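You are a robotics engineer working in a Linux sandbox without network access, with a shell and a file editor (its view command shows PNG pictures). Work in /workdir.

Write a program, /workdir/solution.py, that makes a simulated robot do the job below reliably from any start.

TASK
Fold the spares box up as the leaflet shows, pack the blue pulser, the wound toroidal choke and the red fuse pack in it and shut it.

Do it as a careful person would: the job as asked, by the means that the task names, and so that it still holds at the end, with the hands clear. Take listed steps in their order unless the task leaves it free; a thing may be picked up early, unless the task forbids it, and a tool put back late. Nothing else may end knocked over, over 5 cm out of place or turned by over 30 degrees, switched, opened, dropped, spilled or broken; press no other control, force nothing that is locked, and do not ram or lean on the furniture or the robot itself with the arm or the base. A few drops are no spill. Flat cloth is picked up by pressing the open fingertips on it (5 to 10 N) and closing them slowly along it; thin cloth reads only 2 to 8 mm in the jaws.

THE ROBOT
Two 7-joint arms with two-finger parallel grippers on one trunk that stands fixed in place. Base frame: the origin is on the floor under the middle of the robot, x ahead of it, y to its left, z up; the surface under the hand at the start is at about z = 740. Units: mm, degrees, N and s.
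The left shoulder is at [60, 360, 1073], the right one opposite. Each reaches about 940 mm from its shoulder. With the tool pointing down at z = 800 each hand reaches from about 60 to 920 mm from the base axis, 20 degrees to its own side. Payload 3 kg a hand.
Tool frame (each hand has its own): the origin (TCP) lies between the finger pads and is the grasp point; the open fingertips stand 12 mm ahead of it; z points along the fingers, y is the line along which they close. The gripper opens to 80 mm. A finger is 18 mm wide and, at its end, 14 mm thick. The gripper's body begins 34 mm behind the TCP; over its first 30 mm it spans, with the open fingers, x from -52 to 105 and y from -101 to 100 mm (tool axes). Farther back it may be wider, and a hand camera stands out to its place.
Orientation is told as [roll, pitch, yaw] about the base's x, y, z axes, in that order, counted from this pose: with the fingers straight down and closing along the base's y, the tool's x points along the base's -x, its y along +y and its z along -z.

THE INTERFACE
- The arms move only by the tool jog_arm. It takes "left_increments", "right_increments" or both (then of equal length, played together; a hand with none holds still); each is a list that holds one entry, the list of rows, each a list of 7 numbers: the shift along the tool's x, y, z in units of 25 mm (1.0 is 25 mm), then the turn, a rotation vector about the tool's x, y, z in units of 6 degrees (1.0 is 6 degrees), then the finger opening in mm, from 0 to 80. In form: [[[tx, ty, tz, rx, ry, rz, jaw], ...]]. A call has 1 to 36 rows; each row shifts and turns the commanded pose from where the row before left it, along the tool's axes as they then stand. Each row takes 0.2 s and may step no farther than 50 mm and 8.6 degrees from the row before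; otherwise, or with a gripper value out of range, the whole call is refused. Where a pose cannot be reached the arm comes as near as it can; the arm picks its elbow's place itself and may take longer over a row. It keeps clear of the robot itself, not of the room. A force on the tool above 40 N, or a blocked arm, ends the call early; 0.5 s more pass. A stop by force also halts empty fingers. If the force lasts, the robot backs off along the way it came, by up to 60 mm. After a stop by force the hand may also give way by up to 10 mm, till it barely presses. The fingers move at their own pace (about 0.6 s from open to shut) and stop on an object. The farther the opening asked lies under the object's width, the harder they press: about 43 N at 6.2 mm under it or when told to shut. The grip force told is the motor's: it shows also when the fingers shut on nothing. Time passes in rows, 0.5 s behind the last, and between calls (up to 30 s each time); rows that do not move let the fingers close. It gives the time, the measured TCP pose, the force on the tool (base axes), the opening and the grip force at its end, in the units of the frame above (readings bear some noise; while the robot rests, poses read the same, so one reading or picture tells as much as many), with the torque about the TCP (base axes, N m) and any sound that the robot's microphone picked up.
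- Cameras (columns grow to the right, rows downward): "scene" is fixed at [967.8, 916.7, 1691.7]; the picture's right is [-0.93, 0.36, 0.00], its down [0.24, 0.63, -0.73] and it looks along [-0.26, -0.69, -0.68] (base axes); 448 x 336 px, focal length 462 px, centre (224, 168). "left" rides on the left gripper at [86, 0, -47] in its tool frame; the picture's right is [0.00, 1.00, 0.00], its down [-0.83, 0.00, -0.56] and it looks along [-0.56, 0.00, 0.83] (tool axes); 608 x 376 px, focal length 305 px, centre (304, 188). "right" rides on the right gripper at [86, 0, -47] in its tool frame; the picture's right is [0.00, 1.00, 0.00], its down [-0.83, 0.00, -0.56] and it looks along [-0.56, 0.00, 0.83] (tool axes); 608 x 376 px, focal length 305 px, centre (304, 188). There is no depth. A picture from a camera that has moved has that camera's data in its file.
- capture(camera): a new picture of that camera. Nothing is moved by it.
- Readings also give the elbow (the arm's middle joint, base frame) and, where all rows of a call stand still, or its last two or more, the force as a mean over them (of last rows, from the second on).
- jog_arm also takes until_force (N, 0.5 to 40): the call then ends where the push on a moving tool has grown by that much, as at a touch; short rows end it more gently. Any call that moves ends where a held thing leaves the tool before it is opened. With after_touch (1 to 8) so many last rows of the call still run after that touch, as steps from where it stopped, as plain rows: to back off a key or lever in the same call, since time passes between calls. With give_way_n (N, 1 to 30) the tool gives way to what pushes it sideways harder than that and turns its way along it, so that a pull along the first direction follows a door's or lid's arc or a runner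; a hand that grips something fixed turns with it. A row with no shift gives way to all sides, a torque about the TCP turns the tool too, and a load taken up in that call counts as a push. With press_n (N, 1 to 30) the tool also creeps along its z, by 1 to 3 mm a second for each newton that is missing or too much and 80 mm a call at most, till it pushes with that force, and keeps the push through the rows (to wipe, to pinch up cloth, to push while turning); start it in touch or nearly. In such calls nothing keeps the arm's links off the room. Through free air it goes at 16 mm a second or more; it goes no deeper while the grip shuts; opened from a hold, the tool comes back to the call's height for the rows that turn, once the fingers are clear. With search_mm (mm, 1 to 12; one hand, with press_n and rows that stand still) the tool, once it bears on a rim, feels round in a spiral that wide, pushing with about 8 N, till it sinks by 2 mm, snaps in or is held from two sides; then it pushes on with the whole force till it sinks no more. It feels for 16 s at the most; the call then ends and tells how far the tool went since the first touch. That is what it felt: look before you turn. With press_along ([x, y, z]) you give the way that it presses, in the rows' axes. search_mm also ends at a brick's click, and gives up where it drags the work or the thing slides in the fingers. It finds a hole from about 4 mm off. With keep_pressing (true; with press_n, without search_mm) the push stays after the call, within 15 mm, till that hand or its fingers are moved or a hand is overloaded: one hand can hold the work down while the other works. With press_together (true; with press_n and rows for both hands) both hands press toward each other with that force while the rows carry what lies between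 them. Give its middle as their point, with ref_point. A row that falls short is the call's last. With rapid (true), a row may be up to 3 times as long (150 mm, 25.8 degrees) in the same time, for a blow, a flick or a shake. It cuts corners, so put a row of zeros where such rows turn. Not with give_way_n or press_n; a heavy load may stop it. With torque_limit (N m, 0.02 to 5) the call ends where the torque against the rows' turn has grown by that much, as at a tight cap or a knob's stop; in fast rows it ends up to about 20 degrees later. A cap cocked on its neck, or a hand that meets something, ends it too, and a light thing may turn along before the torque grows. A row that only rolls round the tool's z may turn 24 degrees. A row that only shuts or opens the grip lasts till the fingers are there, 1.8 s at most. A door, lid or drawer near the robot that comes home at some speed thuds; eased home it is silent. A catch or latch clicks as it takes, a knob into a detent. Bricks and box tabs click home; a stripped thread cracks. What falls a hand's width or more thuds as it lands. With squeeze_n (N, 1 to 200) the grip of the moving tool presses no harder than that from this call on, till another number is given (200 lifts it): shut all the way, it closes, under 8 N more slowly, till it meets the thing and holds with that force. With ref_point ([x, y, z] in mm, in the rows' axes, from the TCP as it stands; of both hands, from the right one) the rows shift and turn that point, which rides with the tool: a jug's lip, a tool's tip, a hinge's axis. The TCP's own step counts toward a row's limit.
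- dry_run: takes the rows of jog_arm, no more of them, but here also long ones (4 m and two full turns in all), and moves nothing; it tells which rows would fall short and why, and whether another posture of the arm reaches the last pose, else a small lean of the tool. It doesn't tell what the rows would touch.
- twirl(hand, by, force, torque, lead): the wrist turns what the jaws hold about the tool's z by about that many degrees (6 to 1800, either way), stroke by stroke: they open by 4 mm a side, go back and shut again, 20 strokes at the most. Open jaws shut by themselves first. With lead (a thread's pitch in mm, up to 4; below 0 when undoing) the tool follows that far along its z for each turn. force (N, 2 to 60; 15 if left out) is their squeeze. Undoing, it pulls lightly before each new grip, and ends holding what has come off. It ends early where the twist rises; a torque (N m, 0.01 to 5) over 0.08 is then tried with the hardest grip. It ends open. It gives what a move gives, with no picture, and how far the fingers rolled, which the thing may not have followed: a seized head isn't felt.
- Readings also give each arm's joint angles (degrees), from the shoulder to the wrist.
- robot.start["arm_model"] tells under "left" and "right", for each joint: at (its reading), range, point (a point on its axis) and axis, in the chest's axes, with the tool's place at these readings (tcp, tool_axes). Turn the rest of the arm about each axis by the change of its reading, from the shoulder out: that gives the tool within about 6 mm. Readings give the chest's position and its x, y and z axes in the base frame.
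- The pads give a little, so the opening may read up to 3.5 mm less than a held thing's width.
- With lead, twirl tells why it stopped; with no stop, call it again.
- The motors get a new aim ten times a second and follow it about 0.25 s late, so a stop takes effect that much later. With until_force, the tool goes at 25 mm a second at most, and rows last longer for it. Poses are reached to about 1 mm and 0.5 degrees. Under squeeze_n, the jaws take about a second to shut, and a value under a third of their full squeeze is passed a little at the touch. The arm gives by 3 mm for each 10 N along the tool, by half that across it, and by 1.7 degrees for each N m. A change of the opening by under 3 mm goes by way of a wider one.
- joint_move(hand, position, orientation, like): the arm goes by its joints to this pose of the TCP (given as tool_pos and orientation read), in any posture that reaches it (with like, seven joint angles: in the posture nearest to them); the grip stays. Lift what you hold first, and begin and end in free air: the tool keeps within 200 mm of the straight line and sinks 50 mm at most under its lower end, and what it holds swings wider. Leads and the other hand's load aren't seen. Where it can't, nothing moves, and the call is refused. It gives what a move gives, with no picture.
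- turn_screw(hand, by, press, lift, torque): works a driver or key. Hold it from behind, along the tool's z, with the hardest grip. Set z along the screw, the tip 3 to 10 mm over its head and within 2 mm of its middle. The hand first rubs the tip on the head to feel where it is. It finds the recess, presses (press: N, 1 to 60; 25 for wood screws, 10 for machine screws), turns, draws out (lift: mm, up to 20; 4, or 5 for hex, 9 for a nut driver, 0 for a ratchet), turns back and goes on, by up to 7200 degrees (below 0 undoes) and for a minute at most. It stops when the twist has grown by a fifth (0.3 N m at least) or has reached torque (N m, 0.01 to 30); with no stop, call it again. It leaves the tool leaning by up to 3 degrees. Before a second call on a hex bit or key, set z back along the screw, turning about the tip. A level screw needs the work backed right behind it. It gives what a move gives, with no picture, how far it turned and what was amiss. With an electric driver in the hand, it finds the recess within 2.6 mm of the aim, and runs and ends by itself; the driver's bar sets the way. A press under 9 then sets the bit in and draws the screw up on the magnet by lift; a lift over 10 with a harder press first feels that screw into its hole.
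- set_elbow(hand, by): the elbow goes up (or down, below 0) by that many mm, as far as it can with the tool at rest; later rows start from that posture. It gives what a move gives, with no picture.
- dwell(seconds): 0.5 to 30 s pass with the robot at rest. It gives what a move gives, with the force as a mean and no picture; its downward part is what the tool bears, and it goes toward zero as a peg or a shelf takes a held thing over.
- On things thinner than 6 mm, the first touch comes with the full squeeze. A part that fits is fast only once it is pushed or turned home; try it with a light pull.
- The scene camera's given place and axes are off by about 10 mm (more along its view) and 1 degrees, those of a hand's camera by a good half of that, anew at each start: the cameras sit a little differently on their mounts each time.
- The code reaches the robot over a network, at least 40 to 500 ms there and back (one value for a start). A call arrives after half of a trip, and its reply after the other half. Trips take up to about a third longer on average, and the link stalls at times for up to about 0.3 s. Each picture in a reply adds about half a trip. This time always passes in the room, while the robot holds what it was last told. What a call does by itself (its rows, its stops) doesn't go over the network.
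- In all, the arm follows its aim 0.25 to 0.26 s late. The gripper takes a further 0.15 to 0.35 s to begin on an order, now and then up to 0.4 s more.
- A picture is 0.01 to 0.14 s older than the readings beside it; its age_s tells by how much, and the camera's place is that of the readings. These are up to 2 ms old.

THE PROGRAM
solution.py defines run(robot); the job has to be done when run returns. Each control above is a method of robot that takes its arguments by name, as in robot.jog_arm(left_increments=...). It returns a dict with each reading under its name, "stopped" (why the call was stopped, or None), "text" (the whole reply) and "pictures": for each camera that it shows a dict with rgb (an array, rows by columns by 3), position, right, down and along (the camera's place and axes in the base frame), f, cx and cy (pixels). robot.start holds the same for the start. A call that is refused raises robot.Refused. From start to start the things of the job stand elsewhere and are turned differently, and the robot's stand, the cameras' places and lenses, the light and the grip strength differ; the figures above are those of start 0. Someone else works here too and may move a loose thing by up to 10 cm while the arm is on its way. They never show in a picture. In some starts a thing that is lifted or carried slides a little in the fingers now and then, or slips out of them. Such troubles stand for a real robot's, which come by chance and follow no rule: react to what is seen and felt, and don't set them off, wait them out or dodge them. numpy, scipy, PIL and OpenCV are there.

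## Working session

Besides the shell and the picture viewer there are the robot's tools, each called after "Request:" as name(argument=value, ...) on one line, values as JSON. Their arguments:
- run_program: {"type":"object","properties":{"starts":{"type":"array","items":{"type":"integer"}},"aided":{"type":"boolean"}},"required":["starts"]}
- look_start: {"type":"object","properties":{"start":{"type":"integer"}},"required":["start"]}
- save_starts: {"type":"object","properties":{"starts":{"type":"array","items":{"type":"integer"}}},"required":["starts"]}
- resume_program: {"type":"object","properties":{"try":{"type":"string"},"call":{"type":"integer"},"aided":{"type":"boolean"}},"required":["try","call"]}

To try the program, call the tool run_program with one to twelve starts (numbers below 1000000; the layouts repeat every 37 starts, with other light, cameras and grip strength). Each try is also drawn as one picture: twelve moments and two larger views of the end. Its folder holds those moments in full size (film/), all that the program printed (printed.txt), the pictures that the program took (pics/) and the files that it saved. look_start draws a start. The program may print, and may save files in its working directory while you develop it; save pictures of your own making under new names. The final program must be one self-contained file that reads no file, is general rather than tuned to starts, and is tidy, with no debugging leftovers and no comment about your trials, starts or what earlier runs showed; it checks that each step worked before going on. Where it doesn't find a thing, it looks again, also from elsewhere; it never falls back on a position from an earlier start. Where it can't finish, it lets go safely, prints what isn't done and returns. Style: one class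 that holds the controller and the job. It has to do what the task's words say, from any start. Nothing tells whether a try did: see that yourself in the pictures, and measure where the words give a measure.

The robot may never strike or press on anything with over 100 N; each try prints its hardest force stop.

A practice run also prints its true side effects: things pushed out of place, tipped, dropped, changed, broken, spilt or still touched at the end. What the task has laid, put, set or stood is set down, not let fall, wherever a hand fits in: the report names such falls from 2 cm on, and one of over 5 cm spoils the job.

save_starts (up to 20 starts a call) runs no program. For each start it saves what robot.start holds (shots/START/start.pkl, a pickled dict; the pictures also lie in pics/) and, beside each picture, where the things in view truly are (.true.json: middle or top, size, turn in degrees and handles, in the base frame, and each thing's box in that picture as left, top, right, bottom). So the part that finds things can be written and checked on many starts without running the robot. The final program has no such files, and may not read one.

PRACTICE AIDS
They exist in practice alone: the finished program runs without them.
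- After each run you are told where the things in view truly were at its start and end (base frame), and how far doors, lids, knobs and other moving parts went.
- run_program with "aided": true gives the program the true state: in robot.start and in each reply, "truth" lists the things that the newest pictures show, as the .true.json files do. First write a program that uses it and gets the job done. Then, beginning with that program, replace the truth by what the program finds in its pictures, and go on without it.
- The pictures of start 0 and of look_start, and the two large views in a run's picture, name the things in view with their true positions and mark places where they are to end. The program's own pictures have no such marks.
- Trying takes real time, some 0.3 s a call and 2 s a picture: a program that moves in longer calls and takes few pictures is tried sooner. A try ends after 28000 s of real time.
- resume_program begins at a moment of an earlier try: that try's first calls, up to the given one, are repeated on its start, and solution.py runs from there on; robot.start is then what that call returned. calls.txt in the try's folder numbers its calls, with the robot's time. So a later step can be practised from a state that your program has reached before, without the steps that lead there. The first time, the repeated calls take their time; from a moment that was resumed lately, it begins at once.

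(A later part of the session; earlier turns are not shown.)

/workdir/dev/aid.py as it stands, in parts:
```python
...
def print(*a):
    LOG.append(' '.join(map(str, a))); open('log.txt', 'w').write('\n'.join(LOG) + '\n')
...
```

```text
truly, at the start (base frame, mm): spares box middle [525.0, 0.0, 741.0], turned -70.0 degrees; blue pulser middle [599.0, -208.0, 750.0], turned 85.0 degrees; spares box inside top [526.0, 1.0, 743.0], turned -70.0 degrees; wound toroidal choke middle [836.0, -74.0, 750.0], turned 24.0 degrees; red fuse pack middle [513.0, -249.0, 750.0], turned 12.0 degrees; leaflet middle [670.0, -408.0, 873.0], turned 178.0 degrees; spares box right front ear middle [462.0, -135.0, 741.0], turned to -0.0 degrees (shut 90.0, open 0.0); spares box left lid wing middle [685.0, 159.0, 741.0], turned to 0.0 degrees (shut 90.0, open 0.0); spares box right side middle [560.0, -99.0, 741.0], turned to -0.0 degrees (shut 90.0, open 0.0); spares box lid middle [714.0, 68.0, 741.0], turned to -0.0 degrees (shut 90.0, open 0.0); spares box left back ear middle [586.0, 134.0, 741.0], turned to 0.0 degrees (shut 90.0, open 0.0); spares box back wall middle [622.0, 35.0, 741.0], turned to -0.0 degrees (shut 90.0, open 0.0); spares box lid flap middle [802.0, 100.0, 741.0], turned to 0.0 degrees (shut 90.0, open 0.0); spares box right lid wing middle [749.0, -21.0, 741.0], turned to 0.0 degrees (shut 90.0, open 0.0); spares box wall top middle [402.0, -44.0, 741.0], turned to -0.0 degrees (shut 90.0, open 0.0); spares box inner wall middle [376.0, -53.0, 741.0], turned to 0.0 degrees (shut 90.0, open 0.0)
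truly, at the end (base frame, mm): spares box middle [500.0, -22.0, 741.0], turned -66.0 degrees; spares box wall top middle [431.0, -53.0, 790.0], turned to 83.0 degrees (shut 90.0, open 0.0); spares box lid middle [506.0, -20.0, 788.0], turned to 92.2 degrees (shut 90.0, open 0.0); spares box lid flap middle [438.0, -50.0, 767.0], turned to 87.8 degrees (shut 90.0, open 0.0); spares box inner wall middle [434.0, -51.0, 767.0], turned to 96.1 degrees (shut 90.0, open 0.0); spares box front wall middle [428.0, -54.0, 766.0], turned to 89.4 degrees (shut 90.0, open 0.0); spares box back wall middle [573.0, 9.0, 766.0], turned to 88.9 degrees (shut 90.0, open 0.0); spares box right lid wing middle [533.0, -89.0, 770.0], turned to 98.6 degrees (shut 90.0, open 0.0); spares box right side middle [533.0, -97.0, 766.0], turned to 90.1 degrees (shut 90.0, open 0.0); spares box left lid wing middle [474.0, 47.0, 770.0], turned to 99.1 degrees (shut 90.0, open 0.0); spares box left side middle [468.0, 52.0, 766.0], turned to 89.3 degrees (shut 90.0, open 0.0); leaflet middle [670.0, -408.0, 873.0], turned 178.0 degrees
truly, parts that move: spares box right front ear turns from 90 (shut) to 0 (open) degrees: -0 at the start, -53.8 to 92.9 on the way, 89.6 at the end; spares box left lid wing turns from 90 (shut) to 0 (open) degrees: 0 at the start, -0.1 to 172 on the way, 99.1 at the end; spares box right side turns from 90 (shut) to 0 (open) degrees: -0 at the start, -0 to 153.5 on the way, 90.1 at the end; spares box lid turns from 90 (shut) to 0 (open) degrees: -0 at the start, -0.5 to 92.2 on the way, 92.2 at the end; spares box left back ear turns from 90 (shut) to 0 (open) degrees: 0 at the start, -47.1 to 94.6 on the way, 89.5 at the end; spares box back wall turns from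 90 (shut) to 0 (open) degrees: -0 at the start, -1 to 90.5 on the way, 88.9 at the end; spares box lid flap turns from 90 (shut) to 0 (open) degrees: 0 at the start, 0 to 122.1 on the way, 87.8 at the end; spares box right lid wing turns from 90 (shut) to 0 (open) degrees: 0 at the start, 0 to 172 on the way, 98.6 at the end
packing the wound toroidal choke: the grasp missed

start 394: the program ran to its end; ended at 620 s after 293 calls; force stops 0; side effects: none; picture: runs/137_start394/film.png
truly, at the start (base frame, mm): spares box middle [611.0, 152.0, 741.0], turned -62.0 degrees; blue pulser middle [796.0, 35.0, 750.0], turned 28.0 degrees; spares box inside top [613.0, 153.0, 743.0], turned -62.0 degrees; wound toroidal choke middle [757.0, -169.0, 750.0], turned 102.0 degrees; red fuse pack middle [742.0, -64.0, 750.0], turned 167.0 degrees; spares box left back ear middle [652.0, 293.0, 741.0], turned to 0.0 degrees (shut 90.0, open 0.0); spares box left side middle [561.0, 245.0, 741.0], turned to -0.0 degrees (shut 90.0, open 0.0); spares box back wall middle [702.0, 201.0, 741.0], turned to -0.0 degrees (shut 90.0, open 0.0); spares box left lid wing middle [746.0, 332.0, 741.0], turned to 0.0 degrees (shut 90.0, open 0.0); spares box left front ear middle [469.0, 195.0, 741.0], turned to -0.0 degrees (shut 90.0, open 0.0); spares box right front ear middle [569.0, 9.0, 741.0], turned to -0.0 degrees (shut 90.0, open 0.0); spares box lid middle [789.0, 247.0, 741.0], turned to 0.0 degrees (shut 90.0, open 0.0); spares box front wall middle [520.0, 103.0, 741.0], turned to -0.0 degrees (shut 90.0, open 0.0); spares box inner wall middle [472.0, 77.0, 741.0], turned to 0.0 degrees (shut 90.0, open 0.0); spares box wall top middle [496.0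, 90.0, 741.0], turned to -0.0 degrees (shut 90.0, open 0.0); spares box right back ear middle [752.0, 107.0, 741.0], turned to 0.0 degrees (shut 90.0, open 0.0)
truly, at the end (base frame, mm): spares box middle [487.0, 69.0, 741.0], turned -59.0 degrees; spares box wall top middle [422.0, 29.0, 790.0], turned to 81.0 degrees (shut 90.0, open 0.0); spares box lid middle [493.0, 73.0, 793.0], turned to 90.2 degrees (shut 90.0, open 0.0); spares box lid flap middle [429.0, 34.0, 777.0], turned to 88.9 degrees (shut 90.0, open 0.0); spares box inner wall middle [425.0, 31.0, 767.0], turned to 98.1 degrees (shut 90.0, open 0.0); spares box front wall middle [419.0, 28.0, 766.0], turned to 89.5 degrees (shut 90.0, open 0.0); spares box right lid wing middle [528.0, 7.0, 775.0], turned to 98.5 degrees (shut 90.0, open 0.0); spares box back wall middle [555.0, 111.0, 766.0], turned to 87.2 degrees (shut 90.0, open 0.0); spares box right side middle [529.0, -1.0, 766.0], turned to 89.5 degrees (shut 90.0, open 0.0); spares box left lid wing middle [451.0, 134.0, 775.0], turned to 98.4 degrees (shut 90.0, open 0.0); spares box left side middle [444.0, 139.0, 766.0], turned to 89.2 degrees (shut 90.0, open 0.0)
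truly, parts that move: spares box left back ear turns from 90 (shut) to 0 (open) degrees: 0 at the start, -54.2 to 95.5 on the way, 89.4 at the end; spares box left side turns from 90 (shut) to 0 (open) degrees: -0 at the start, -0 to 153.6 on the way, 89.2 at the end; spares box back wall turns from 90 (shut) to 0 (open) degrees: -0 at the start, -0.7 to 90.5 on the way, 87.2 at the end; spares box left lid wing turns from 90 (shut) to 0 (open) degrees: 0 at the start, 0 to 172 on the way, 98.4 at the end; spares box left front ear turns from 90 (shut) to 0 (open) degrees: -0 at the start, -54.3 to 90.2 on the way, 89.6 at the end; spares box right front ear turns from 90 (shut) to 0 (open) degrees: -0 at the start, -52.3 to 91.1 on the way, 89.6 at the end; spares box lid turns from 90 (shut) to 0 (open) degrees: 0 at the start, -0.5 to 90.2 on the way, 90.2 at the end; spares box front wall turns from 90 (shut) to 0 (open) degrees: -0 at the start, -0.1 to 90.7 on the way, 89.5 at the end
packing the blue pulser: a hand was stopped

start 396: the program ran to its end; ended at 706 s after 298 calls; force stops 6, the hardest at 42 N; side effects: none; picture: runs/137_start396/film.png
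truly, at the start (base frame, mm): spares box middle [500.0, 28.0, 741.0], turned -80.0 degrees; blue pulser middle [779.0, -253.0, 750.0], turned 70.0 degrees; spares box inside top [501.0, 29.0, 743.0], turned -80.0 degrees; wound toroidal choke middle [560.0, -167.0, 750.0], turned 163.0 degrees; red fuse pack middle [380.0, -193.0, 750.0], turned -108.0 degrees; leaflet middle [480.0, -372.0, 873.0], turned -172.0 degrees; spares box left side middle [481.0, 133.0, 741.0], turned to 0.0 degrees (shut 90.0, open 0.0); spares box front wall middle [398.0, 11.0, 741.0], turned to -0.0 degrees (shut 90.0, open 0.0); spares box left front ear middle [378.0, 114.0, 741.0], turned to -0.0 degrees (shut 90.0, open 0.0); spares box back wall middle [601.0, 46.0, 741.0], turned to -0.0 degrees (shut 90.0, open 0.0); spares box wall top middle [371.0, 6.0, 741.0], turned to -0.0 degrees (shut 90.0, open 0.0); spares box left back ear middle [582.0, 150.0, 741.0], turned to 0.0 degrees (shut 90.0, open 0.0); spares box right side middle [518.0, -76.0, 741.0], turned to 0.0 degrees (shut 90.0, open 0.0); spares box inner wall middle [344.0, 1.0, 741.0], turned to 0.0 degrees (shut 90.0, open 0.0); spares box right front ear middle [414.0, -94.0, 741.0], turned to -0.0 degrees (shut 90.0, open 0.0); spares box right back ear middle [619.0, -58.0, 741.0], turned to 0.0 degrees (shut 90.0, open 0.0)
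truly, at the end (base frame, mm): spares box wall top middle [367.0, -22.0, 790.0], turned to 84.4 degrees (shut 90.0, open 0.0); spares box lid middle [449.0, -4.0, 790.0], turned to 92.3 degrees (shut 90.0, open 0.0); spares box lid flap middle [375.0, -20.0, 771.0], turned to 87.3 degrees (shut 90.0, open 0.0); spares box inner wall middle [371.0, -21.0, 766.0], turned to 94.7 degrees (shut 90.0, open 0.0); spares box front wall middle [364.0, -23.0, 766.0], turned to 89.4 degrees (shut 90.0, open 0.0); spares box back wall middle [520.0, 12.0, 766.0], turned to 87.4 degrees (shut 90.0, open 0.0); spares box right lid wing middle [462.0, -77.0, 772.0], turned to 98.9 degrees (shut 90.0, open 0.0); spares box right side middle [459.0, -85.0, 766.0], turned to 89.3 degrees (shut 90.0, open 0.0); spares box left lid wing middle [429.0, 68.0, 772.0], turned to 99.1 degrees (shut 90.0, open 0.0); spares box left side middle [424.0, 74.0, 766.0], turned to 89.5 degrees (shut 90.0, open 0.0); leaflet middle [480.0, -372.0, 873.0], turned -172.0 degrees; small toroid middle [922.0, 45.0, 757.0], turned 180.0 degrees
truly, parts that move: spares box left side turns from 90 (shut) to 0 (open) degrees: 0 at the start, 0 to 155.4 on the way, 89.5 at the end; spares box front wall turns from 90 (shut) to 0 (open) degrees: -0 at the start, -0.1 to 90.6 on the way, 89.4 at the end; spares box left front ear turns from 90 (shut) to 0 (open) degrees: -0 at the start, -60.5 to 90.9 on the way, 89.6 at the end; spares box back wall turns from 90 (shut) to 0 (open) degrees: -0 at the start, -0.6 to 90.5 on the way, 87.4 at the end; spares box wall top turns from 90 (shut) to 0 (open) degrees: -0 at the start, -0 to 88.6 on the way, 84.4 at the end; spares box left back ear turns from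 90 (shut) to 0 (open) degrees: 0 at the start, -60.4 to 95.9 on the way, 89.4 at the end; spares box right side turns from 90 (shut) to 0 (open) degrees: 0 at the start, 0 to 154.3 on the way, 89.3 at the end; spares box inner wall turns from 90 (shut) to 0 (open) degrees: 0 at the start, 0 to 136.3 on the way, 94.7 at the end
locking the inner wall: a hand was stopped

start 398: the program ran to its end; ended at 666 s after 281 calls; force stops 1, the hardest at 40 N; side effects: none; picture: runs/137_start398/film.png
truly, at the start (base frame, mm): spares box middle [538.0, 7.0, 741.0], turned -75.0 degrees; blue pulser middle [852.0, -108.0, 750.0], turned -98.0 degrees; spares box inside top [539.0, 7.0, 743.0], turned -75.0 degrees; wound toroidal choke middle [317.0, -93.0, 750.0], turned 67.0 degrees; red fuse pack middle [320.0, -167.0, 750.0], turned 87.0 degrees; leaflet middle [582.0, -371.0, 873.0], turned 177.0 degrees; spares box left side middle [511.0, 109.0, 741.0], turned to 0.0 degrees (shut 90.0, open 0.0); spares box left front ear middle [409.0, 82.0, 741.0], turned to -0.0 degrees (shut 90.0, open 0.0); spares box left back ear middle [610.0, 135.0, 741.0], turned to 0.0 degrees (shut 90.0, open 0.0); spares box front wall middle [438.0, -20.0, 741.0], turned to -0.0 degrees (shut 90.0, open 0.0); spares box back wall middle [637.0, 33.0, 741.0], turned to -0.0 degrees (shut 90.0, open 0.0); spares box wall top middle [411.0, -27.0, 741.0], turned to -0.0 degrees (shut 90.0, open 0.0); spares box inner wall middle [385.0, -33.0, 741.0], turned to 0.0 degrees (shut 90.0, open 0.0); spares box right front ear middle [463.0, -122.0, 741.0], turned to -0.0 degrees (shut 90.0, open 0.0); spares box right side middle [565.0, -95.0, 741.0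], turned to 0.0 degrees (shut 90.0, open 0.0); spares box left lid wing middle [711.0, 151.0, 741.0], turned to 0.0 degrees (shut 90.0, open 0.0)
truly, at the end (base frame, mm): spares box wall top middle [398.0, -49.0, 790.0], turned to 85.4 degrees (shut 90.0, open 0.0); spares box lid middle [475.0, -22.0, 788.0], turned to 92.3 degrees (shut 90.0, open 0.0); spares box lid flap middle [405.0, -47.0, 768.0], turned to 87.6 degrees (shut 90.0, open 0.0); spares box inner wall middle [401.0, -48.0, 766.0], turned to 93.8 degrees (shut 90.0, open 0.0); spares box front wall middle [395.0, -50.0, 766.0], turned to 89.4 degrees (shut 90.0, open 0.0); spares box back wall middle [545.0, 2.0, 766.0], turned to 88.5 degrees (shut 90.0, open 0.0); spares box right lid wing middle [497.0, -94.0, 770.0], turned to 98.7 degrees (shut 90.0, open 0.0); spares box right side middle [496.0, -102.0, 766.0], turned to 89.9 degrees (shut 90.0, open 0.0); spares box left lid wing middle [448.0, 47.0, 770.0], turned to 98.7 degrees (shut 90.0, open 0.0); spares box left side middle [443.0, 53.0, 766.0], turned to 89.3 degrees (shut 90.0, open 0.0); leaflet middle [582.0, -371.0, 873.0], turned 177.0 degrees; small toroid middle [945.0, 52.0, 757.0], turned 178.0 degrees
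truly, parts that move: spares box left side turns from 90 (shut) to 0 (open) degrees: 0 at the start, 0 to 152.6 on the way, 89.3 at the end; spares box left front ear turns from 90 (shut) to 0 (open) degrees: -0 at the start, -50.5 to 91.7 on the way, 89.6 at the end; spares box left back ear turns from 90 (shut) to 0 (open) degrees: 0 at the start, -50.5 to 95.2 on the way, 89.5 at the end; spares box front wall turns from 90 (shut) to 0 (open) degrees: -0 at the start, -0.3 to 90.6 on the way, 89.4 at the end; spares box back wall turns from 90 (shut) to 0 (open) degrees: -0 at the start, -0.8 to 90.5 on the way, 88.5 at the end; spares box wall top turns from 90 (shut) to 0 (open) degrees: -0 at the start, -0 to 89.4 on the way, 85.4 at the end; spares box inner wall turns from 90 (shut) to 0 (open) degrees: 0 at the start, 0 to 137.1 on the way, 93.8 at the end; spares box right front ear turns from 90 (shut) to 0 (open) degrees: -0 at the start, -54 to 92 on the way, 89.6 at the end

start 401: the program ran to its end; ended at 645 s after 292 calls; force stops 0; side effects: none; picture: runs/137_start401/film.png
truly, at the start (base frame, mm): spares box middle [417.0, -20.0, 741.0], turned -66.0 degrees; blue pulser middle [828.0, -119.0, 750.0], turned 31.0 degrees; spares box inside top [419.0, -20.0, 743.0], turned -66.0 degrees; wound toroidal choke middle [608.0, -153.0, 750.0], turned -55.0 degrees; red fuse pack middle [461.0, -198.0, 750.0], turned -124.0 degrees; leaflet middle [547.0, -369.0, 873.0], turned -173.0 degrees; spares box lid flap middle [687.0, 99.0, 741.0], turned to 0.0 degrees (shut 90.0, open 0.0); spares box lid middle [601.0, 61.0, 741.0], turned to -0.0 degrees (shut 90.0, open 0.0); spares box left lid wing middle [566.0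, 150.0, 741.0], turned to 0.0 degrees (shut 90.0, open 0.0); spares box right lid wing middle [643.0, -25.0, 741.0], turned to 0.0 degrees (shut 90.0, open 0.0); spares box back wall middle [512.0, 21.0, 741.0], turned to -0.0 degrees (shut 90.0, open 0.0); spares box left back ear middle [469.0, 118.0, 741.0], turned to 0.0 degrees (shut 90.0, open 0.0); spares box right back ear middle [554.0, -75.0, 741.0], turned to 0.0 degrees (shut 90.0, open 0.0); spares box right front ear middle [364.0, -159.0, 741.0], turned to -0.0 degrees (shut 90.0, open 0.0); small toroid middle [922.0, 45.0, 757.0], turned 180.0 degrees; spares box left side middle [375.0, 76.0, 741.0], turned to 0.0 degrees (shut 90.0, open 0.0)
truly, at the end (base frame, mm): spares box wall top middle [361.0, -61.0, 790.0], turned to 82.6 degrees (shut 90.0, open 0.0); spares box lid middle [434.0, -24.0, 788.0], turned to 93.0 degrees (shut 90.0, open 0.0); spares box inner wall middle [364.0, -59.0, 767.0], turned to 96.5 degrees (shut 90.0, open 0.0); spares box lid flap middle [368.0, -57.0, 766.0], turned to 86.9 degrees (shut 90.0, open 0.0); spares box front wall middle [358.0, -62.0, 766.0], turned to 89.5 degrees (shut 90.0, open 0.0); spares box back wall middle [500.0, 9.0, 766.0], turned to 88.5 degrees (shut 90.0, open 0.0); spares box right lid wing middle [465.0, -92.0, 769.0], turned to 98.6 degrees (shut 90.0, open 0.0); spares box right side middle [465.0, -99.0, 766.0], turned to 91.4 degrees (shut 90.0, open 0.0); spares box left lid wing middle [399.0, 41.0, 769.0], turned to 98.5 degrees (shut 90.0, open 0.0); spares box left side middle [393.0, 46.0, 766.0], turned to 89.4 degrees (shut 90.0, open 0.0); leaflet middle [547.0, -369.0, 873.0], turned -173.0 degrees; small toroid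 middle [922.0, 45.0, 757.0], turned 180.0 degrees
truly, parts that move: spares box lid flap turns from 90 (shut) to 0 (open) degrees: 0 at the start, 0 to 122.2 on the way, 86.9 at the end; spares box lid turns from 90 (shut) to 0 (open) degrees: -0 at the start, -0.3 to 93 on the way, 93 at the end; spares box left lid wing turns from 90 (shut) to 0 (open) degrees: 0 at the start, 0 to 172 on the way, 98.5 at the end; spares box right lid wing turns from 90 (shut) to 0 (open) degrees: 0 at the start, 0 to 172 on the way, 98.6 at the end; spares box back wall turns from 90 (shut) to 0 (open) degrees: -0 at the start, -0.4 to 90.5 on the way, 88.5 at the end; spares box left back ear turns from 90 (shut) to 0 (open) degrees: 0 at the start, -54.6 to 96.3 on the way, 89.5 at the end; spares box right back ear turns from 90 (shut) to 0 (open) degrees: 0 at the start, -62.8 to 93.3 on the way, 89.5 at the end; spares box right front ear turns from 90 (shut) to 0 (open) degrees: -0 at the start, -62.8 to 96.8 on the way, 89.6 at the end

start 403: the program ran to its end; ended at 392 s after 173 calls; force stops 10, the hardest at 45 N; side effects: none; picture: runs/137_start403/film.png
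truly, at the start (base frame, mm): spares box middle [404.0, 2.0, 741.0], turned -67.0 degrees; blue pulser middle [834.0, -155.0, 750.0], turned 126.0 degrees; spares box inside top [405.0, 2.0, 743.0], turned -67.0 degrees; wound toroidal choke middle [612.0, -149.0, 750.0], turned -85.0 degrees; red fuse pack middle [521.0, -192.0, 750.0], turned -15.0 degrees; leaflet middle [648.0, -357.0, 873.0], turned -178.0 degrees; spares box right front ear middle [349.0, -136.0, 741.0], turned to -0.0 degrees (shut 90.0, open 0.0); spares box right side middle [445.0, -95.0, 741.0], turned to -0.0 degrees (shut 90.0, open 0.0); spares box left lid wing middle [554.0, 170.0, 741.0], turned to 0.0 degrees (shut 90.0, open 0.0); spares box left back ear middle [457.0, 139.0, 741.0], turned to 0.0 degrees (shut 90.0, open 0.0); spares box lid middle [589.0, 81.0, 741.0], turned to -0.0 degrees (shut 90.0, open 0.0); spares box lid flap middle [675.0, 117.0, 741.0], turned to 0.0 degrees (shut 90.0, open 0.0); spares box right back ear middle [540.0, -55.0, 741.0], turned to 0.0 degrees (shut 90.0, open 0.0); spares box back wall middle [499.0, 42.0, 741.0], turned to -0.0 degrees (shut 90.0, open 0.0); spares box front wall middle [309.0, -39.0, 741.0], turned to -0.0 degrees (shut 90.0, open 0.0); spares box wall top middle [284.0, -49.0, 741.0], turned to -0.0 degrees (shut 90.0, open 0.0)
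truly, at the end (base frame, mm): spares box middle [490.0, 27.0, 742.0], turned -66.0 degrees; blue pulser middle [834.0, -155.0, 750.0], turned 126.0 degrees; spares box inside top [491.0, 28.0, 743.0], turned -66.0 degrees; wound toroidal choke middle [612.0, -149.0, 750.0], turned -85.0 degrees; red fuse pack middle [521.0, -192.0, 750.0], turned -15.0 degrees; spares box inner wall middle [401.0, -13.0, 803.0], turned to 77.3 degrees (shut 90.0, open 0.0); spares box wall top middle [388.0, -18.0, 782.0], turned to 1.9 degrees (shut 90.0, open 0.0); spares box front wall middle [404.0, -11.0, 761.0], turned to 51.9 degrees (shut 90.0, open 0.0); spares box right front ear middle [440.0, -54.0, 767.0], turned to 85.2 degrees (shut 90.0, open 0.0); spares box left back ear middle [536.0, 109.0, 767.0], turned to 89.3 degrees (shut 90.0, open 0.0); spares box left front ear middle [397.0, 44.0, 767.0], turned to 86.1 degrees (shut 90.0, open 0.0); spares box right back ear middle [582.0, 7.0, 767.0], turned to 88.8 degrees (shut 90.0, open 0.0); spares box back wall middle [584.0, 69.0, 742.0], turned to -0.0 degrees (shut 90.0, open 0.0); spares box left side middle [456.0, 102.0, 766.0], turned to 87.4 degrees (shut 90.0, open 0.0); spares box right side middle [523.0, -49.0, 766.0], turned to 87.2 degrees (shut 90.0, open 0.0); spares box lid middle [673.0, 109.0, 741.0], turned to 0.0 degrees (shut 90.0, open 0.0)
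truly, parts that move: spares box right front ear turns from 90 (shut) to 0 (open) degrees: -0 at the start, -54.7 to 92.5 on the way, 85.2 at the end; spares box right side turns from 90 (shut) to 0 (open) degrees: -0 at the start, -0 to 154 on the way, 87.2 at the end; spares box left lid wing turns from 90 (shut) to 0 (open) degrees: 0 at the start, 0 to 0.2 on the way, 0.2 at the end; spares box left back ear turns from 90 (shut) to 0 (open) degrees: 0 at the start, -56.9 to 138.8 on the way, 89.3 at the end; spares box lid turns from 90 (shut) to 0 (open) degrees: -0 at the start, -0.1 to 0.7 on the way, 0 at the end; spares box lid flap turns from 90 (shut) to 0 (open) degrees: 0 at the start, 0 to 0.1 on the way, 0.1 at the end; spares box right back ear turns from 90 (shut) to 0 (open) degrees: 0 at the start, -54.7 to 98.1 on the way, 88.8 at the end; spares box back wall turns from 90 (shut) to 0 (open) degrees: -0 at the start, -0.1 to 0.5 on the way, -0 at the end
locking the inner wall: a hand was stopped
locking the inner wall: a hand was stopped
locking the inner wall: a hand was stopped
Stopped, since locking the inner wall did not work. Not done: folding the tray, folding the lid, packing the parts, shutting the box.
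```

```bash
cd /workdir && tail -n 20 runs/137*/printed.txt
```

```text
==> runs/137_start374/printed.txt <==

==> runs/137_start377/printed.txt <==
fetching the blue pulser: the grasp missed

==> runs/137_start380/printed.txt <==

==> runs/137_start385/printed.txt <==

==> runs/137_start386/printed.txt <==

==> runs/137_start390/printed.txt <==

==> runs/137_start393/printed.txt <==
packing the wound toroidal choke: the grasp missed

==> runs/137_start394/printed.txt <==
packing the blue pulser: a hand was stopped

==> runs/137_start396/printed.txt <==
locking the inner wall: a hand was stopped

==> runs/137_start398/printed.txt <==

==> runs/137_start401/printed.txt <==

==> runs/137_start403/printed.txt <==
locking the inner wall: a hand was stopped
locking the inner wall: a hand was stopped
locking the inner wall: a hand was stopped
Stopped, since locking the inner wall did not work. Not done: folding the tray, folding the lid, packing the parts, shutting the box.
```

View /workdir/runs/137_start403/film.png

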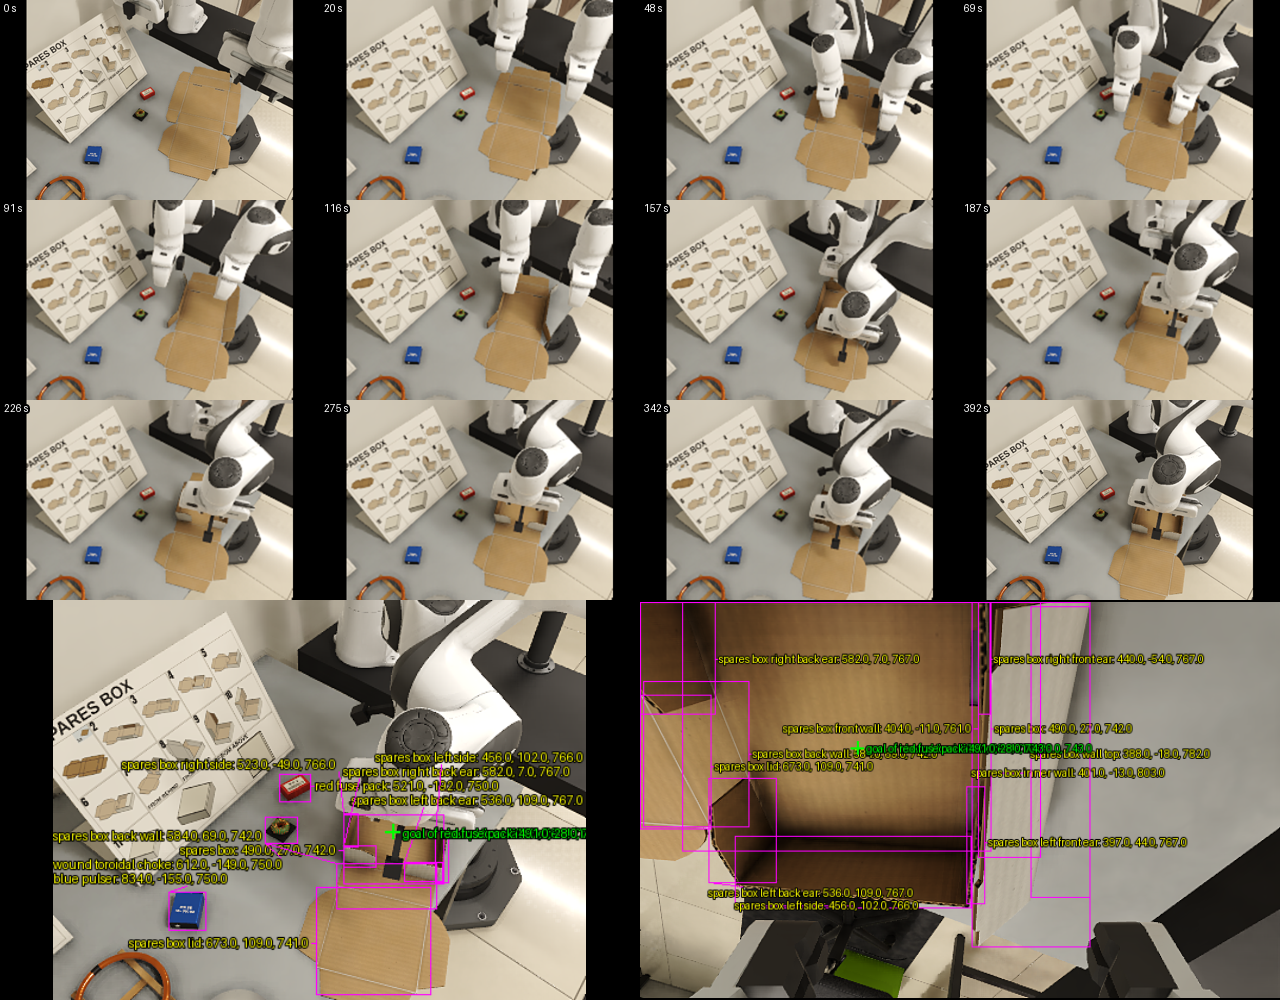

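```bash
cd /workdir && cp solution.py /tmp/final_137.py; ls runs/137_start403 runs/137_start403/pics | grep -v json | tr '\n' ' '; sed -n 95,150p runs/137_start403/calls.txt | cut -c1-200
```

```text
runs/137_start403: calls.txt film film.png pics printed.txt solution.py  runs/137_start403/pics: 000_left.png 000_right.png 000_scene.png 005_left.png 006_right.png 009_left.png 010_right.png 016_left.png 017_right.png 031_left.png 032_right.png 052_left.png 053_right.png 062_left.png 063_right.png 075_left.png 076_right.png 087_left.png 088_right.png 102_left.png 103_right.png 116_left.png 117_right.png 131_left.png 132_right.png 140_left.png 141_right.png 164_left.png 165_right.png 182_left.png 183_right.png 204_left.png 205_right.png 95 227.3 s jog_arm
96 229.7 s jog_arm
97 230.6 s jog_arm
98 231.4 s jog_arm
99 233.1 s jog_arm
100 236.1 s jog_arm
101 238.0 s jog_arm
102 244.6 s jog_arm
103 245.9 s jog_arm
104 246.0 s capture
105 246.1 s capture
106 250.6 s joint_move
107 256.1 s jog_arm
108 257.2 s jog_arm
109 259.5 s jog_arm
110 267.1 s jog_arm
111 268.4 s jog_arm
112 268.5 s capture
113 268.5 s capture
114 273.1 s jog_arm
115 274.7 s joint_move
116 275.8 s jog_arm
117 279.1 s joint_move
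118 281.4 s jog_arm
119 283.2 s jog_arm
120 289.9 s jog_arm
121 291.6 s jog_arm
122 293.2 s jog_arm
123 294.6 s jog_arm
124 295.9 s jog_arm
125 300.1 s jog_arm
126 301.2 s jog_arm
127 303.7 s jog_arm
128 305.5 s jog_arm
129 307.2 s jog_arm
130 308.9 s jog_arm
131 311.5 s jog_arm
132 312.9 s jog_arm
133 312.9 s capture
134 313.0 s capture
135 317.5 s jog_arm
136 318.8 s joint_move
137 319.9 s jog_arm
138 323.6 s joint_move
139 325.9 s jog_arm
140 327.7 s jog_arm
141 329.4 s jog_arm
142 331.4 s jog_arm
143 336.6 s jog_arm
144 338.5 s jog_arm
145 340.4 s jog_arm
146 342.1 s jog_arm
147 343.9 s jog_arm
148 345.0 s jog_arm
149 345.1 s capture
150 345.1 s capture
```

```bash
cd /workdir && dev/mk 's.find_all(); s.fold_tray()' Logged && cat dev/G
```

```text
#!/bin/bash
# G run from to
awk -v a=$2 -v b=$3 '/^#/{n=substr($1,2)+0} n>=a && n<=b' $(ls -d /workdir/runs/$1* | head -1)/log.txt | sed 's/  */ /g; s/\[ /[/g; s/ \]/]/g; s/ e[lr]=-*[0-9]*//g; s/ flip.=.//g' | cut -c1-${4:-170}
```

Request:
run_program(starts=[403,396], aided=true)

```text
start 403: the program ran to its end; ended at 310 s after 129 calls; force stops 1, the hardest at 40 N; side effects: none; picture: runs/138_start403/film.png
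truly, at the start (base frame, mm): spares box middle [404.0, 2.0, 741.0], turned -67.0 degrees; blue pulser middle [834.0, -155.0, 750.0], turned 126.0 degrees; spares box inside top [405.0, 2.0, 743.0], turned -67.0 degrees; wound toroidal choke middle [612.0, -149.0, 750.0], turned -85.0 degrees; red fuse pack middle [521.0, -192.0, 750.0], turned -15.0 degrees; leaflet middle [648.0, -357.0, 873.0], turned -178.0 degrees; spares box right front ear middle [349.0, -136.0, 741.0], turned to -0.0 degrees (shut 90.0, open 0.0); spares box right side middle [445.0, -95.0, 741.0], turned to -0.0 degrees (shut 90.0, open 0.0); spares box left lid wing middle [554.0, 170.0, 741.0], turned to 0.0 degrees (shut 90.0, open 0.0); spares box left back ear middle [457.0, 139.0, 741.0], turned to 0.0 degrees (shut 90.0, open 0.0); spares box lid middle [589.0, 81.0, 741.0], turned to -0.0 degrees (shut 90.0, open 0.0); spares box lid flap middle [675.0, 117.0, 741.0], turned to 0.0 degrees (shut 90.0, open 0.0); spares box right back ear middle [540.0, -55.0, 741.0], turned to 0.0 degrees (shut 90.0, open 0.0); spares box back wall middle [499.0, 42.0, 741.0], turned to -0.0 degrees (shut 90.0, open 0.0); spares box front wall middle [309.0, -39.0, 741.0], turned to -0.0 degrees (shut 90.0, open 0.0); spares box wall top middle [284.0, -49.0, 741.0], turned to -0.0 degrees (shut 90.0, open 0.0)
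truly, at the end (base frame, mm): spares box middle [448.0, 18.0, 742.0], turned -67.0 degrees; blue pulser middle [834.0, -155.0, 750.0], turned 126.0 degrees; spares box inside top [449.0, 19.0, 743.0], turned -67.0 degrees; wound toroidal choke middle [612.0, -149.0, 750.0], turned -85.0 degrees; red fuse pack middle [521.0, -192.0, 750.0], turned -15.0 degrees; spares box wall top middle [378.0, -12.0, 790.0], turned to 87.4 degrees (shut 90.0, open 0.0); spares box inner wall middle [382.0, -10.0, 766.0], turned to 91.8 degrees (shut 90.0, open 0.0); spares box front wall middle [375.0, -13.0, 766.0], turned to 89.4 degrees (shut 90.0, open 0.0); spares box right front ear middle [399.0, -60.0, 766.0], turned to 89.6 degrees (shut 90.0, open 0.0); spares box left back ear middle [496.0, 99.0, 766.0], turned to 87.9 degrees (shut 90.0, open 0.0); spares box left front ear middle [357.0, 36.0, 766.0], turned to 89.6 degrees (shut 90.0, open 0.0); spares box back wall middle [543.0, 59.0, 742.0], turned to -0.0 degrees (shut 90.0, open 0.0); spares box right back ear middle [539.0, -2.0, 766.0], turned to 89.4 degrees (shut 90.0, open 0.0); spares box right side middle [480.0, -57.0, 766.0], turned to 89.2 degrees (shut 90.0, open 0.0); spares box left side middle [415.0, 93.0, 766.0], turned to 89.2 degrees (shut 90.0, open 0.0); spares box lid middle [633.0, 98.0, 741.0], turned to 0.0 degrees (shut 90.0, open 0.0)
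truly, parts that move: spares box right front ear turns from 90 (shut) to 0 (open) degrees: -0 at the start, -54.1 to 90.8 on the way, 89.6 at the end; spares box right side turns from 90 (shut) to 0 (open) degrees: -0 at the start, -0 to 153.6 on the way, 89.2 at the end; spares box left lid wing turns from 90 (shut) to 0 (open) degrees: 0 at the start, 0 to 0.2 on the way, 0.2 at the end; spares box left back ear turns from 90 (shut) to 0 (open) degrees: 0 at the start, -56.2 to 96.8 on the way, 87.9 at the end; spares box lid turns from 90 (shut) to 0 (open) degrees: -0 at the start, -0.3 to 0.8 on the way, 0 at the end; spares box lid flap turns from 90 (shut) to 0 (open) degrees: 0 at the start, 0 to 0.1 on the way, 0.1 at the end; spares box right back ear turns from 90 (shut) to 0 (open) degrees: 0 at the start, -54 to 96.9 on the way, 89.4 at the end; spares box back wall turns from 90 (shut) to 0 (open) degrees: -0 at the start, -0.8 to 0.1 on the way, -0 at the end

start 396: the program ran to its end; ended at 333 s after 125 calls; force stops 0; side effects: none; picture: runs/138_start396/film.png
truly, at the start (base frame, mm): spares box middle [500.0, 28.0, 741.0], turned -80.0 degrees; blue pulser middle [779.0, -253.0, 750.0], turned 70.0 degrees; spares box inside top [501.0, 29.0, 743.0], turned -80.0 degrees; wound toroidal choke middle [560.0, -167.0, 750.0], turned 163.0 degrees; red fuse pack middle [380.0, -193.0, 750.0], turned -108.0 degrees; leaflet middle [480.0, -372.0, 873.0], turned -172.0 degrees; spares box left side middle [481.0, 133.0, 741.0], turned to 0.0 degrees (shut 90.0, open 0.0); spares box front wall middle [398.0, 11.0, 741.0], turned to -0.0 degrees (shut 90.0, open 0.0); spares box left front ear middle [378.0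, 114.0, 741.0], turned to -0.0 degrees (shut 90.0, open 0.0); spares box back wall middle [601.0, 46.0, 741.0], turned to -0.0 degrees (shut 90.0, open 0.0); spares box wall top middle [371.0, 6.0, 741.0], turned to -0.0 degrees (shut 90.0, open 0.0); spares box left back ear middle [582.0, 150.0, 741.0], turned to 0.0 degrees (shut 90.0, open 0.0); spares box right side middle [518.0, -76.0, 741.0], turned to 0.0 degrees (shut 90.0, open 0.0); spares box inner wall middle [344.0, 1.0, 741.0], turned to 0.0 degrees (shut 90.0, open 0.0); spares box right front ear middle [414.0, -94.0, 741.0], turned to -0.0 degrees (shut 90.0, open 0.0); spares box right back ear middle [619.0, -58.0, 741.0], turned to 0.0 degrees (shut 90.0, open 0.0)
truly, at the end (base frame, mm): spares box middle [515.0, 27.0, 741.0], turned -79.0 degrees; blue pulser middle [779.0, -253.0, 750.0], turned 70.0 degrees; spares box inside top [517.0, 27.0, 743.0], turned -79.0 degrees; wound toroidal choke middle [560.0, -167.0, 750.0], turned 163.0 degrees; red fuse pack middle [380.0, -193.0, 750.0], turned -108.0 degrees; spares box wall top middle [440.0, 12.0, 790.0], turned to 87.7 degrees (shut 90.0, open 0.0); spares box inner wall middle [444.0, 13.0, 766.0], turned to 91.5 degrees (shut 90.0, open 0.0); spares box front wall middle [437.0, 12.0, 766.0], turned to 89.4 degrees (shut 90.0, open 0.0); spares box right front ear middle [451.0, -39.0, 765.0], turned to 89.6 degrees (shut 90.0, open 0.0); spares box left back ear middle [579.0, 95.0, 766.0], turned to 88.4 degrees (shut 90.0, open 0.0); spares box left front ear middle [430.0, 64.0, 766.0], turned to 89.6 degrees (shut 90.0, open 0.0); spares box back wall middle [616.0, 47.0, 741.0], turned to 0.0 degrees (shut 90.0, open 0.0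); spares box right back ear middle [600.0, -12.0, 765.0], turned to 88.8 degrees (shut 90.0, open 0.0); spares box right side middle [531.0, -53.0, 766.0], turned to 90.4 degrees (shut 90.0, open 0.0); spares box lid middle [713.0, 66.0, 741.0], turned to 0.0 degrees (shut 90.0, open 0.0); spares box left side middle [499.0, 107.0, 766.0], turned to 89.3 degrees (shut 90.0, open 0.0)
truly, parts that move: spares box left side turns from 90 (shut) to 0 (open) degrees: 0 at the start, 0 to 152.4 on the way, 89.3 at the end; spares box front wall turns from 90 (shut) to 0 (open) degrees: -0 at the start, -0.2 to 90.7 on the way, 89.4 at the end; spares box left front ear turns from 90 (shut) to 0 (open) degrees: -0 at the start, -50 to 93.8 on the way, 89.6 at the end; spares box back wall turns from 90 (shut) to 0 (open) degrees: -0 at the start, -1.1 to 0.4 on the way, 0 at the end; spares box wall top turns from 90 (shut) to 0 (open) degrees: -0 at the start, -0 to 89.2 on the way, 87.7 at the end; spares box left back ear turns from 90 (shut) to 0 (open) degrees: 0 at the start, -50 to 97.3 on the way, 88.4 at the end; spares box right side turns from 90 (shut) to 0 (open) degrees: 0 at the start, 0 to 155.4 on the way, 90.4 at the end; spares box inner wall turns from 90 (shut) to 0 (open) degrees: 0 at the start, 0 to 140.5 on the way, 91.5 at the end
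```

```bash
cd /workdir && dev/S 138
```

```text
== 138_start396
  end LS90 RS91 RF89 RB89 LF89 LB89 WT89 IW91 FW89
== 138_start403
  #120 roll_front t293 B[9.1 -76.7 7.8] F[0 0 2] w9 | box=[2 -1]-0t0 WT=62 IW=117 // stopped in row 2 (right hand): t
  end LS89 RS88 RF90 RB90 LF90 LB88 WT87 IW93 FW90
```

```bash
cd /workdir && cat dev/mk; ls dev; grep -n "class Aided" -A45 dev/*.py | cut -d- -f3- | cut -c1-220 | head -70; dev/V 137_start403 .7 4 131 132 140 141 164 165 182 183
```

```text
#!/bin/bash
# mk 'python statements' [class] [run call]
cd /workdir; cat src/[a-d]_*.py dev/aid.py > solution.py
python3 - "$@" >> solution.py <<'P'
import sys,glob,pickle
a=sys.argv[1:]; cls=a[1] if len(a)>1 else 'Aided'
print(f"def run(robot):\n    s = {cls}(robot)")
if len(a)>2:
    f=sorted(glob.glob(f'/workdir/runs/{a[2]}*/records.pkl'),key=len)[0]
    R=[pickle.loads(r) for r in pickle.load(open(f,'rb'))]; r=[r for r in R if r['n']<=int(a[3])][-1]
    print(f"    r = pickle.loads({pickle.dumps(r)!r}); s.__dict__.update(r['state']); s.robot.T = {{**r['T'], **s.robot.T}}; s.robot.n = {a[3]}; s.angle.setdefault('floor', 0.)")
print("    try:\n        "+a[0]+"\n    except Exception: print(traceback.format_exc()[-600:])")
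P
ALL
E
F
G
L
P
PB
PP
Q
S
T
V
X
aid.py
clr.py
e1.py
e10.py
e11.py
e12.py
e13.py
e14.py
e15.py
e2.py
e3.py
e4.py
e5.py
e6.py
e7.py
e8.py
e9.py
ed.py
fake.py
final
gap.py
gap2.py
gaps.py
kin.py
lay.py
lay2.py
lib.py
lib2.py
lk.py
mk
need.py
paper.py
pb.py
pbs.py
pp.py
pv.py
scan.py
sheet.py
show.py
sl.py
st.py
sw.py
t1.py
tk.py
tools.py
top.py
v1.py
v2.py
v3.py
vis.py
wall.py
dev/aid.py:73:class Aided(Logged):
    def survey(s, panels=()):
        for h in HANDS + ('scene',) * (s.free_z > 150): s.robot.capture(camera=h)
        s.origin, s.yaw, _ = s.true_pose(); s.angle.update(s.true_angles()); s.true_parts(); s.dump()
    def true_parts(s):
        T = s.robot.T; s.parts = {k: (vec(*T[k]['centre'][:2], TABLE), T[k]['yaw'], PARTS[k]) for k in PARTS if k in T}; s.leaflet = None
        if 'leaflet' in T: s.leaflet = (LEAFLET - (0, 96.5, 0)) @ rotation((0, 0, T['leaflet']['yaw'])).T + (*T['leaflet']['centre'][:2], TABLE)
    def locate(s, part, hand):
        s.robot.capture(camera=hand); s.true_parts(); s.dump()
    def find_all(s):
        s.origin, s.yaw, _ = s.true_pose(); s.first_origin = s.origin
        s.share_work()
        print('yaw', s.yaw, s.origin, s.lid_hand, s.mirror); s.dump()
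        s.look_over(); s.free_z = 130.; s.true_parts(); s.dump()
    def look(s, h): s.robot.capture(camera=h)
```

View /workdir/pics/a.png

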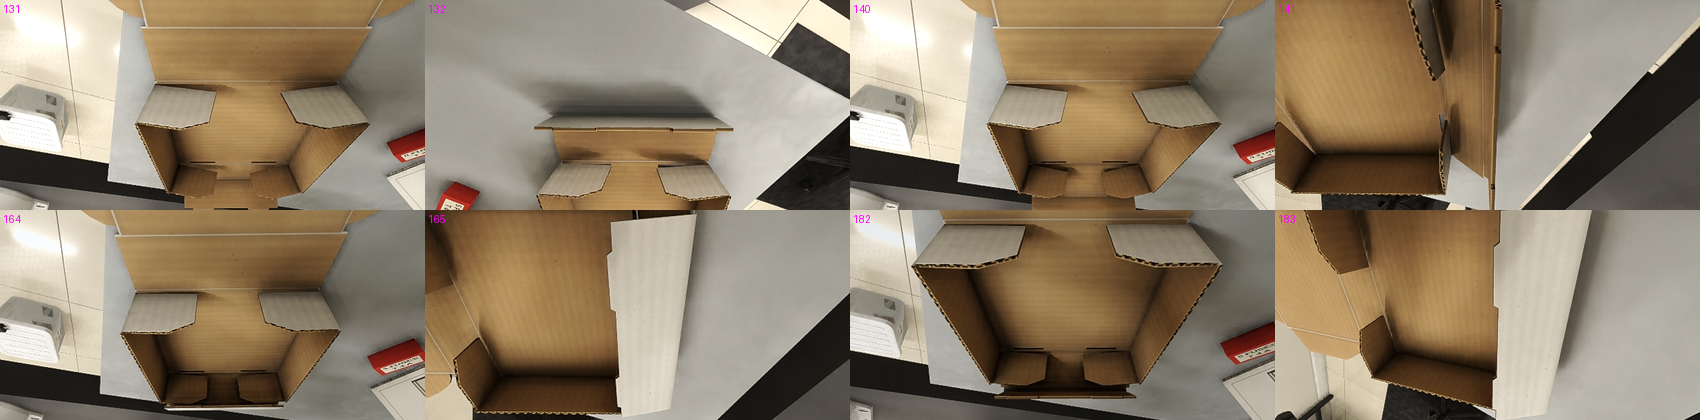

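```bash
cd /workdir && cat > solution.py <<'E'
def run(robot):
    print(robot.start['text'][:900].replace('\n', '; '))
    r = robot.capture(camera='right')
E
sed -n 1,72p dev/aid.py | cut -c1-200
```

```text
LOG = []
def print(*a):
    LOG.append(' '.join(map(str, a))); open('log.txt', 'w').write('\n'.join(LOG) + '\n')
import pickle, sys, traceback
np.set_printoptions(precision=1, suppress=True, linewidth=200)
SHORT = {'left side': 'LS', 'right side': 'RS', 'left front ear': 'LF', 'right front ear': 'RF', 'left back ear': 'LB', 'right back ear': 'RB', 'front wall': 'FW', 'wall top': 'WT', 'inner wall': 'IW'
class Spy:
    def __init__(s, robot): s.r = robot; s.start = robot.start; s.Refused = robot.Refused; s.n = 0; s.T = {}; s.note(robot.start); s.pics = []
    def note(s, res):
        s.T.update({t['name'].replace('spares box ', '').replace('lid ', ''): t for t in res.get('truth', [])})
    def __getattr__(s, k):
        def f(**kw):
            try: res = getattr(s.r, k)(**kw)
            except s.Refused as e: print('refused', k, kw.get('hand'), np.round(kw.get('like', 0)), e); raise
            s.n += 1; s.note(res)
            if k in ('joint_move', 'set_elbow'):
                extra = [l[:150] for l in res['text'].split('\n') if not l.startswith(('time_s', 'left', 'right', 'chest', 'stops so', 'hardest'))]
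                print(f"#{s.n} {k} {kw['hand']} {np.round(res[kw['hand'] + '_joint angles'])}", *('// ' + e for e in extra))
            if k == 'capture': s.pics.append((s.n, kw['camera']))
            return res
        return f
class Logged(BoxPacker):
    def __init__(s, robot):
        super().__init__(Spy(robot)); s.seen = {}; s.tipped = False; s.records = []
    def true_angles(s):
        sw = lambda k: k if s.mirror > 0 else k.replace('left', '#').replace('right', 'left').replace('#', 'right')
        return {k: s.robot.T[sw(k)]['now'] for k in SHORT if sw(k) in s.robot.T}
    def true_pose(s):
        T = s.robot.T; b = T.get('spares box')
        if not b: return None
        C = vec(*b['centre'][:2], TABLE); y = rotation((0, 0, b['yaw']))[:, 1]
        return C - y * WALL_Y * (1 - cos(b['tilt'])), b['yaw'], b['tilt']
    def state(s):
        now = {}; p = s.true_pose()
        if p: now['box'] = f"{(s.box_axes.T @ (p[0] - s.origin))[:2].round().astype(int)}{wrap(p[1] - s.yaw):.0f}t{p[2]:.0f}"
        now.update({SHORT[k]: f"{v:.0f}".replace('-0', '0') for k, v in s.true_angles().items()})
        for h, sg in zip(HANDS, (1, -1)):
            u = s.reading[h + '_tool_pos'] - SHOULDER[h]; n = unit(np.cross((0, 0, sg), u)); now['e' + h[0]] = str(round((s.reading[h + '_elbow'] - SHOULDER[h]) @ n / 20))
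            now['flip' + h[0]] = str(9 * int(abs(s.reading[h + '_joint angles'][2]) > 80))
        ch = {k: v for k, v in now.items() if (v != s.seen.get(k) if k == 'box' else abs(float(v) - float(s.seen.get(k, 0))) > 1)}
        s.seen.update(ch); return ' '.join(f'{k}={v}' for k, v in ch.items())
    def jog(s, tracks, **o):
        moved = [h for h in tracks if abs(np.array(tracks[h]) - s.aim[h]).max() > 1e-6] or list(tracks)
        text = super().jog(tracks, **o); L = s.reading; tracks = moved
        st = [f.name for f in traceback.extract_stack() if f.name not in ('jog', 'move', 'go', '<lambda>', '<genexpr>')]
        extra = [l[:32] if 'passed its limit' in l else l[:200] for l in text.split('\n') if not l.startswith(('time_s', 'left_', 'right_', 'chest', 'left joints', 'right joints', 'stops so', 'hardest
        t = f"#{s.robot.n} {st[-1]} t{L['time_s']:.0f}"
        for h in tracks: t += f" {'A' if h == s.lid_hand else 'B'}{s.place(h)[:3]} F{s.force(h).round().astype(int)} w{L[h + '_width']:.0f}"
        print(t, '|', s.state(), *('// ' + e for e in extra)); s.dump()
        if 'blocked' in text or 'out of reach' in text: print(*(f"{h} q{np.round(L[h + '_joint angles'])} e{np.round(L[h + '_elbow'])}" for h in HANDS))
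        return text
    def dump(s):
        keep = {k: v for k, v in s.__dict__.items() if k not in ('robot', 'reading', 'records', 'seen', 'views', 'jog', 'go')}
        s.records.append(pickle.dumps(dict(n=s.robot.n, state=keep, T=s.robot.T, pics=list(s.robot.pics), true=s.true_angles(), meas={h: s.measured(h) for h in HANDS}, q={h: s.reading[h + '_joint angl
        pickle.dump(s.records, open('records.pkl', 'wb'))
    def errs(s):
        p = s.true_pose(); tr = s.true_angles()
        return f"err{vec(*(s.origin - p[0])[:2], wrap(s.yaw - p[1]))} " + ' '.join(f'{SHORT[k]}{s.angle[k]:.0f}/{v:.0f}' for k, v in tr.items() if abs(s.angle[k] - v) > (16 if 'front ear' in k and v >
    def fit_box(s, views, expected, *a):
        q = super().fit_box(views, expected, *a); e = s.errs(); bad = q < .7 or '/' in e or np.linalg.norm(s.origin - s.true_pose()[0]) > 3
        print(f"#{s.robot.n} fit {'// ' * bool(bad)}q{q:.2f} {e}"); s.dump(); return q
    def find_part(s, part, views, least):
        f = super().find_part(part, views, least)
        if f or least < .8:
            t = s.robot.T[part]; c, y, z = s.parts.get(part, (vec(0, 0, 0), 0, ())); e = vec(*(c - t['centre'])[:2], wrap(4 * (y - t['yaw'])) / 4)
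            print(f"#{s.robot.n} part {'// ' * bool(not f or abs(e[:2]).max() > 6 or abs(e[2]) > 12 or tuple(z) != PARTS[part])}{part.split()[-1]} {f} {e} {z if tuple(z) != PARTS[part] else ''} least{
        return f
    def find_all(s):
        super().find_all(); print('yaw', round(s.yaw), s.origin, s.lid_hand, s.mirror, s.errs()); s.dump()
    def survey(s, e): super().survey(e); s.dump()
    def locate(s, *a): super().locate(*a); s.dump()
```

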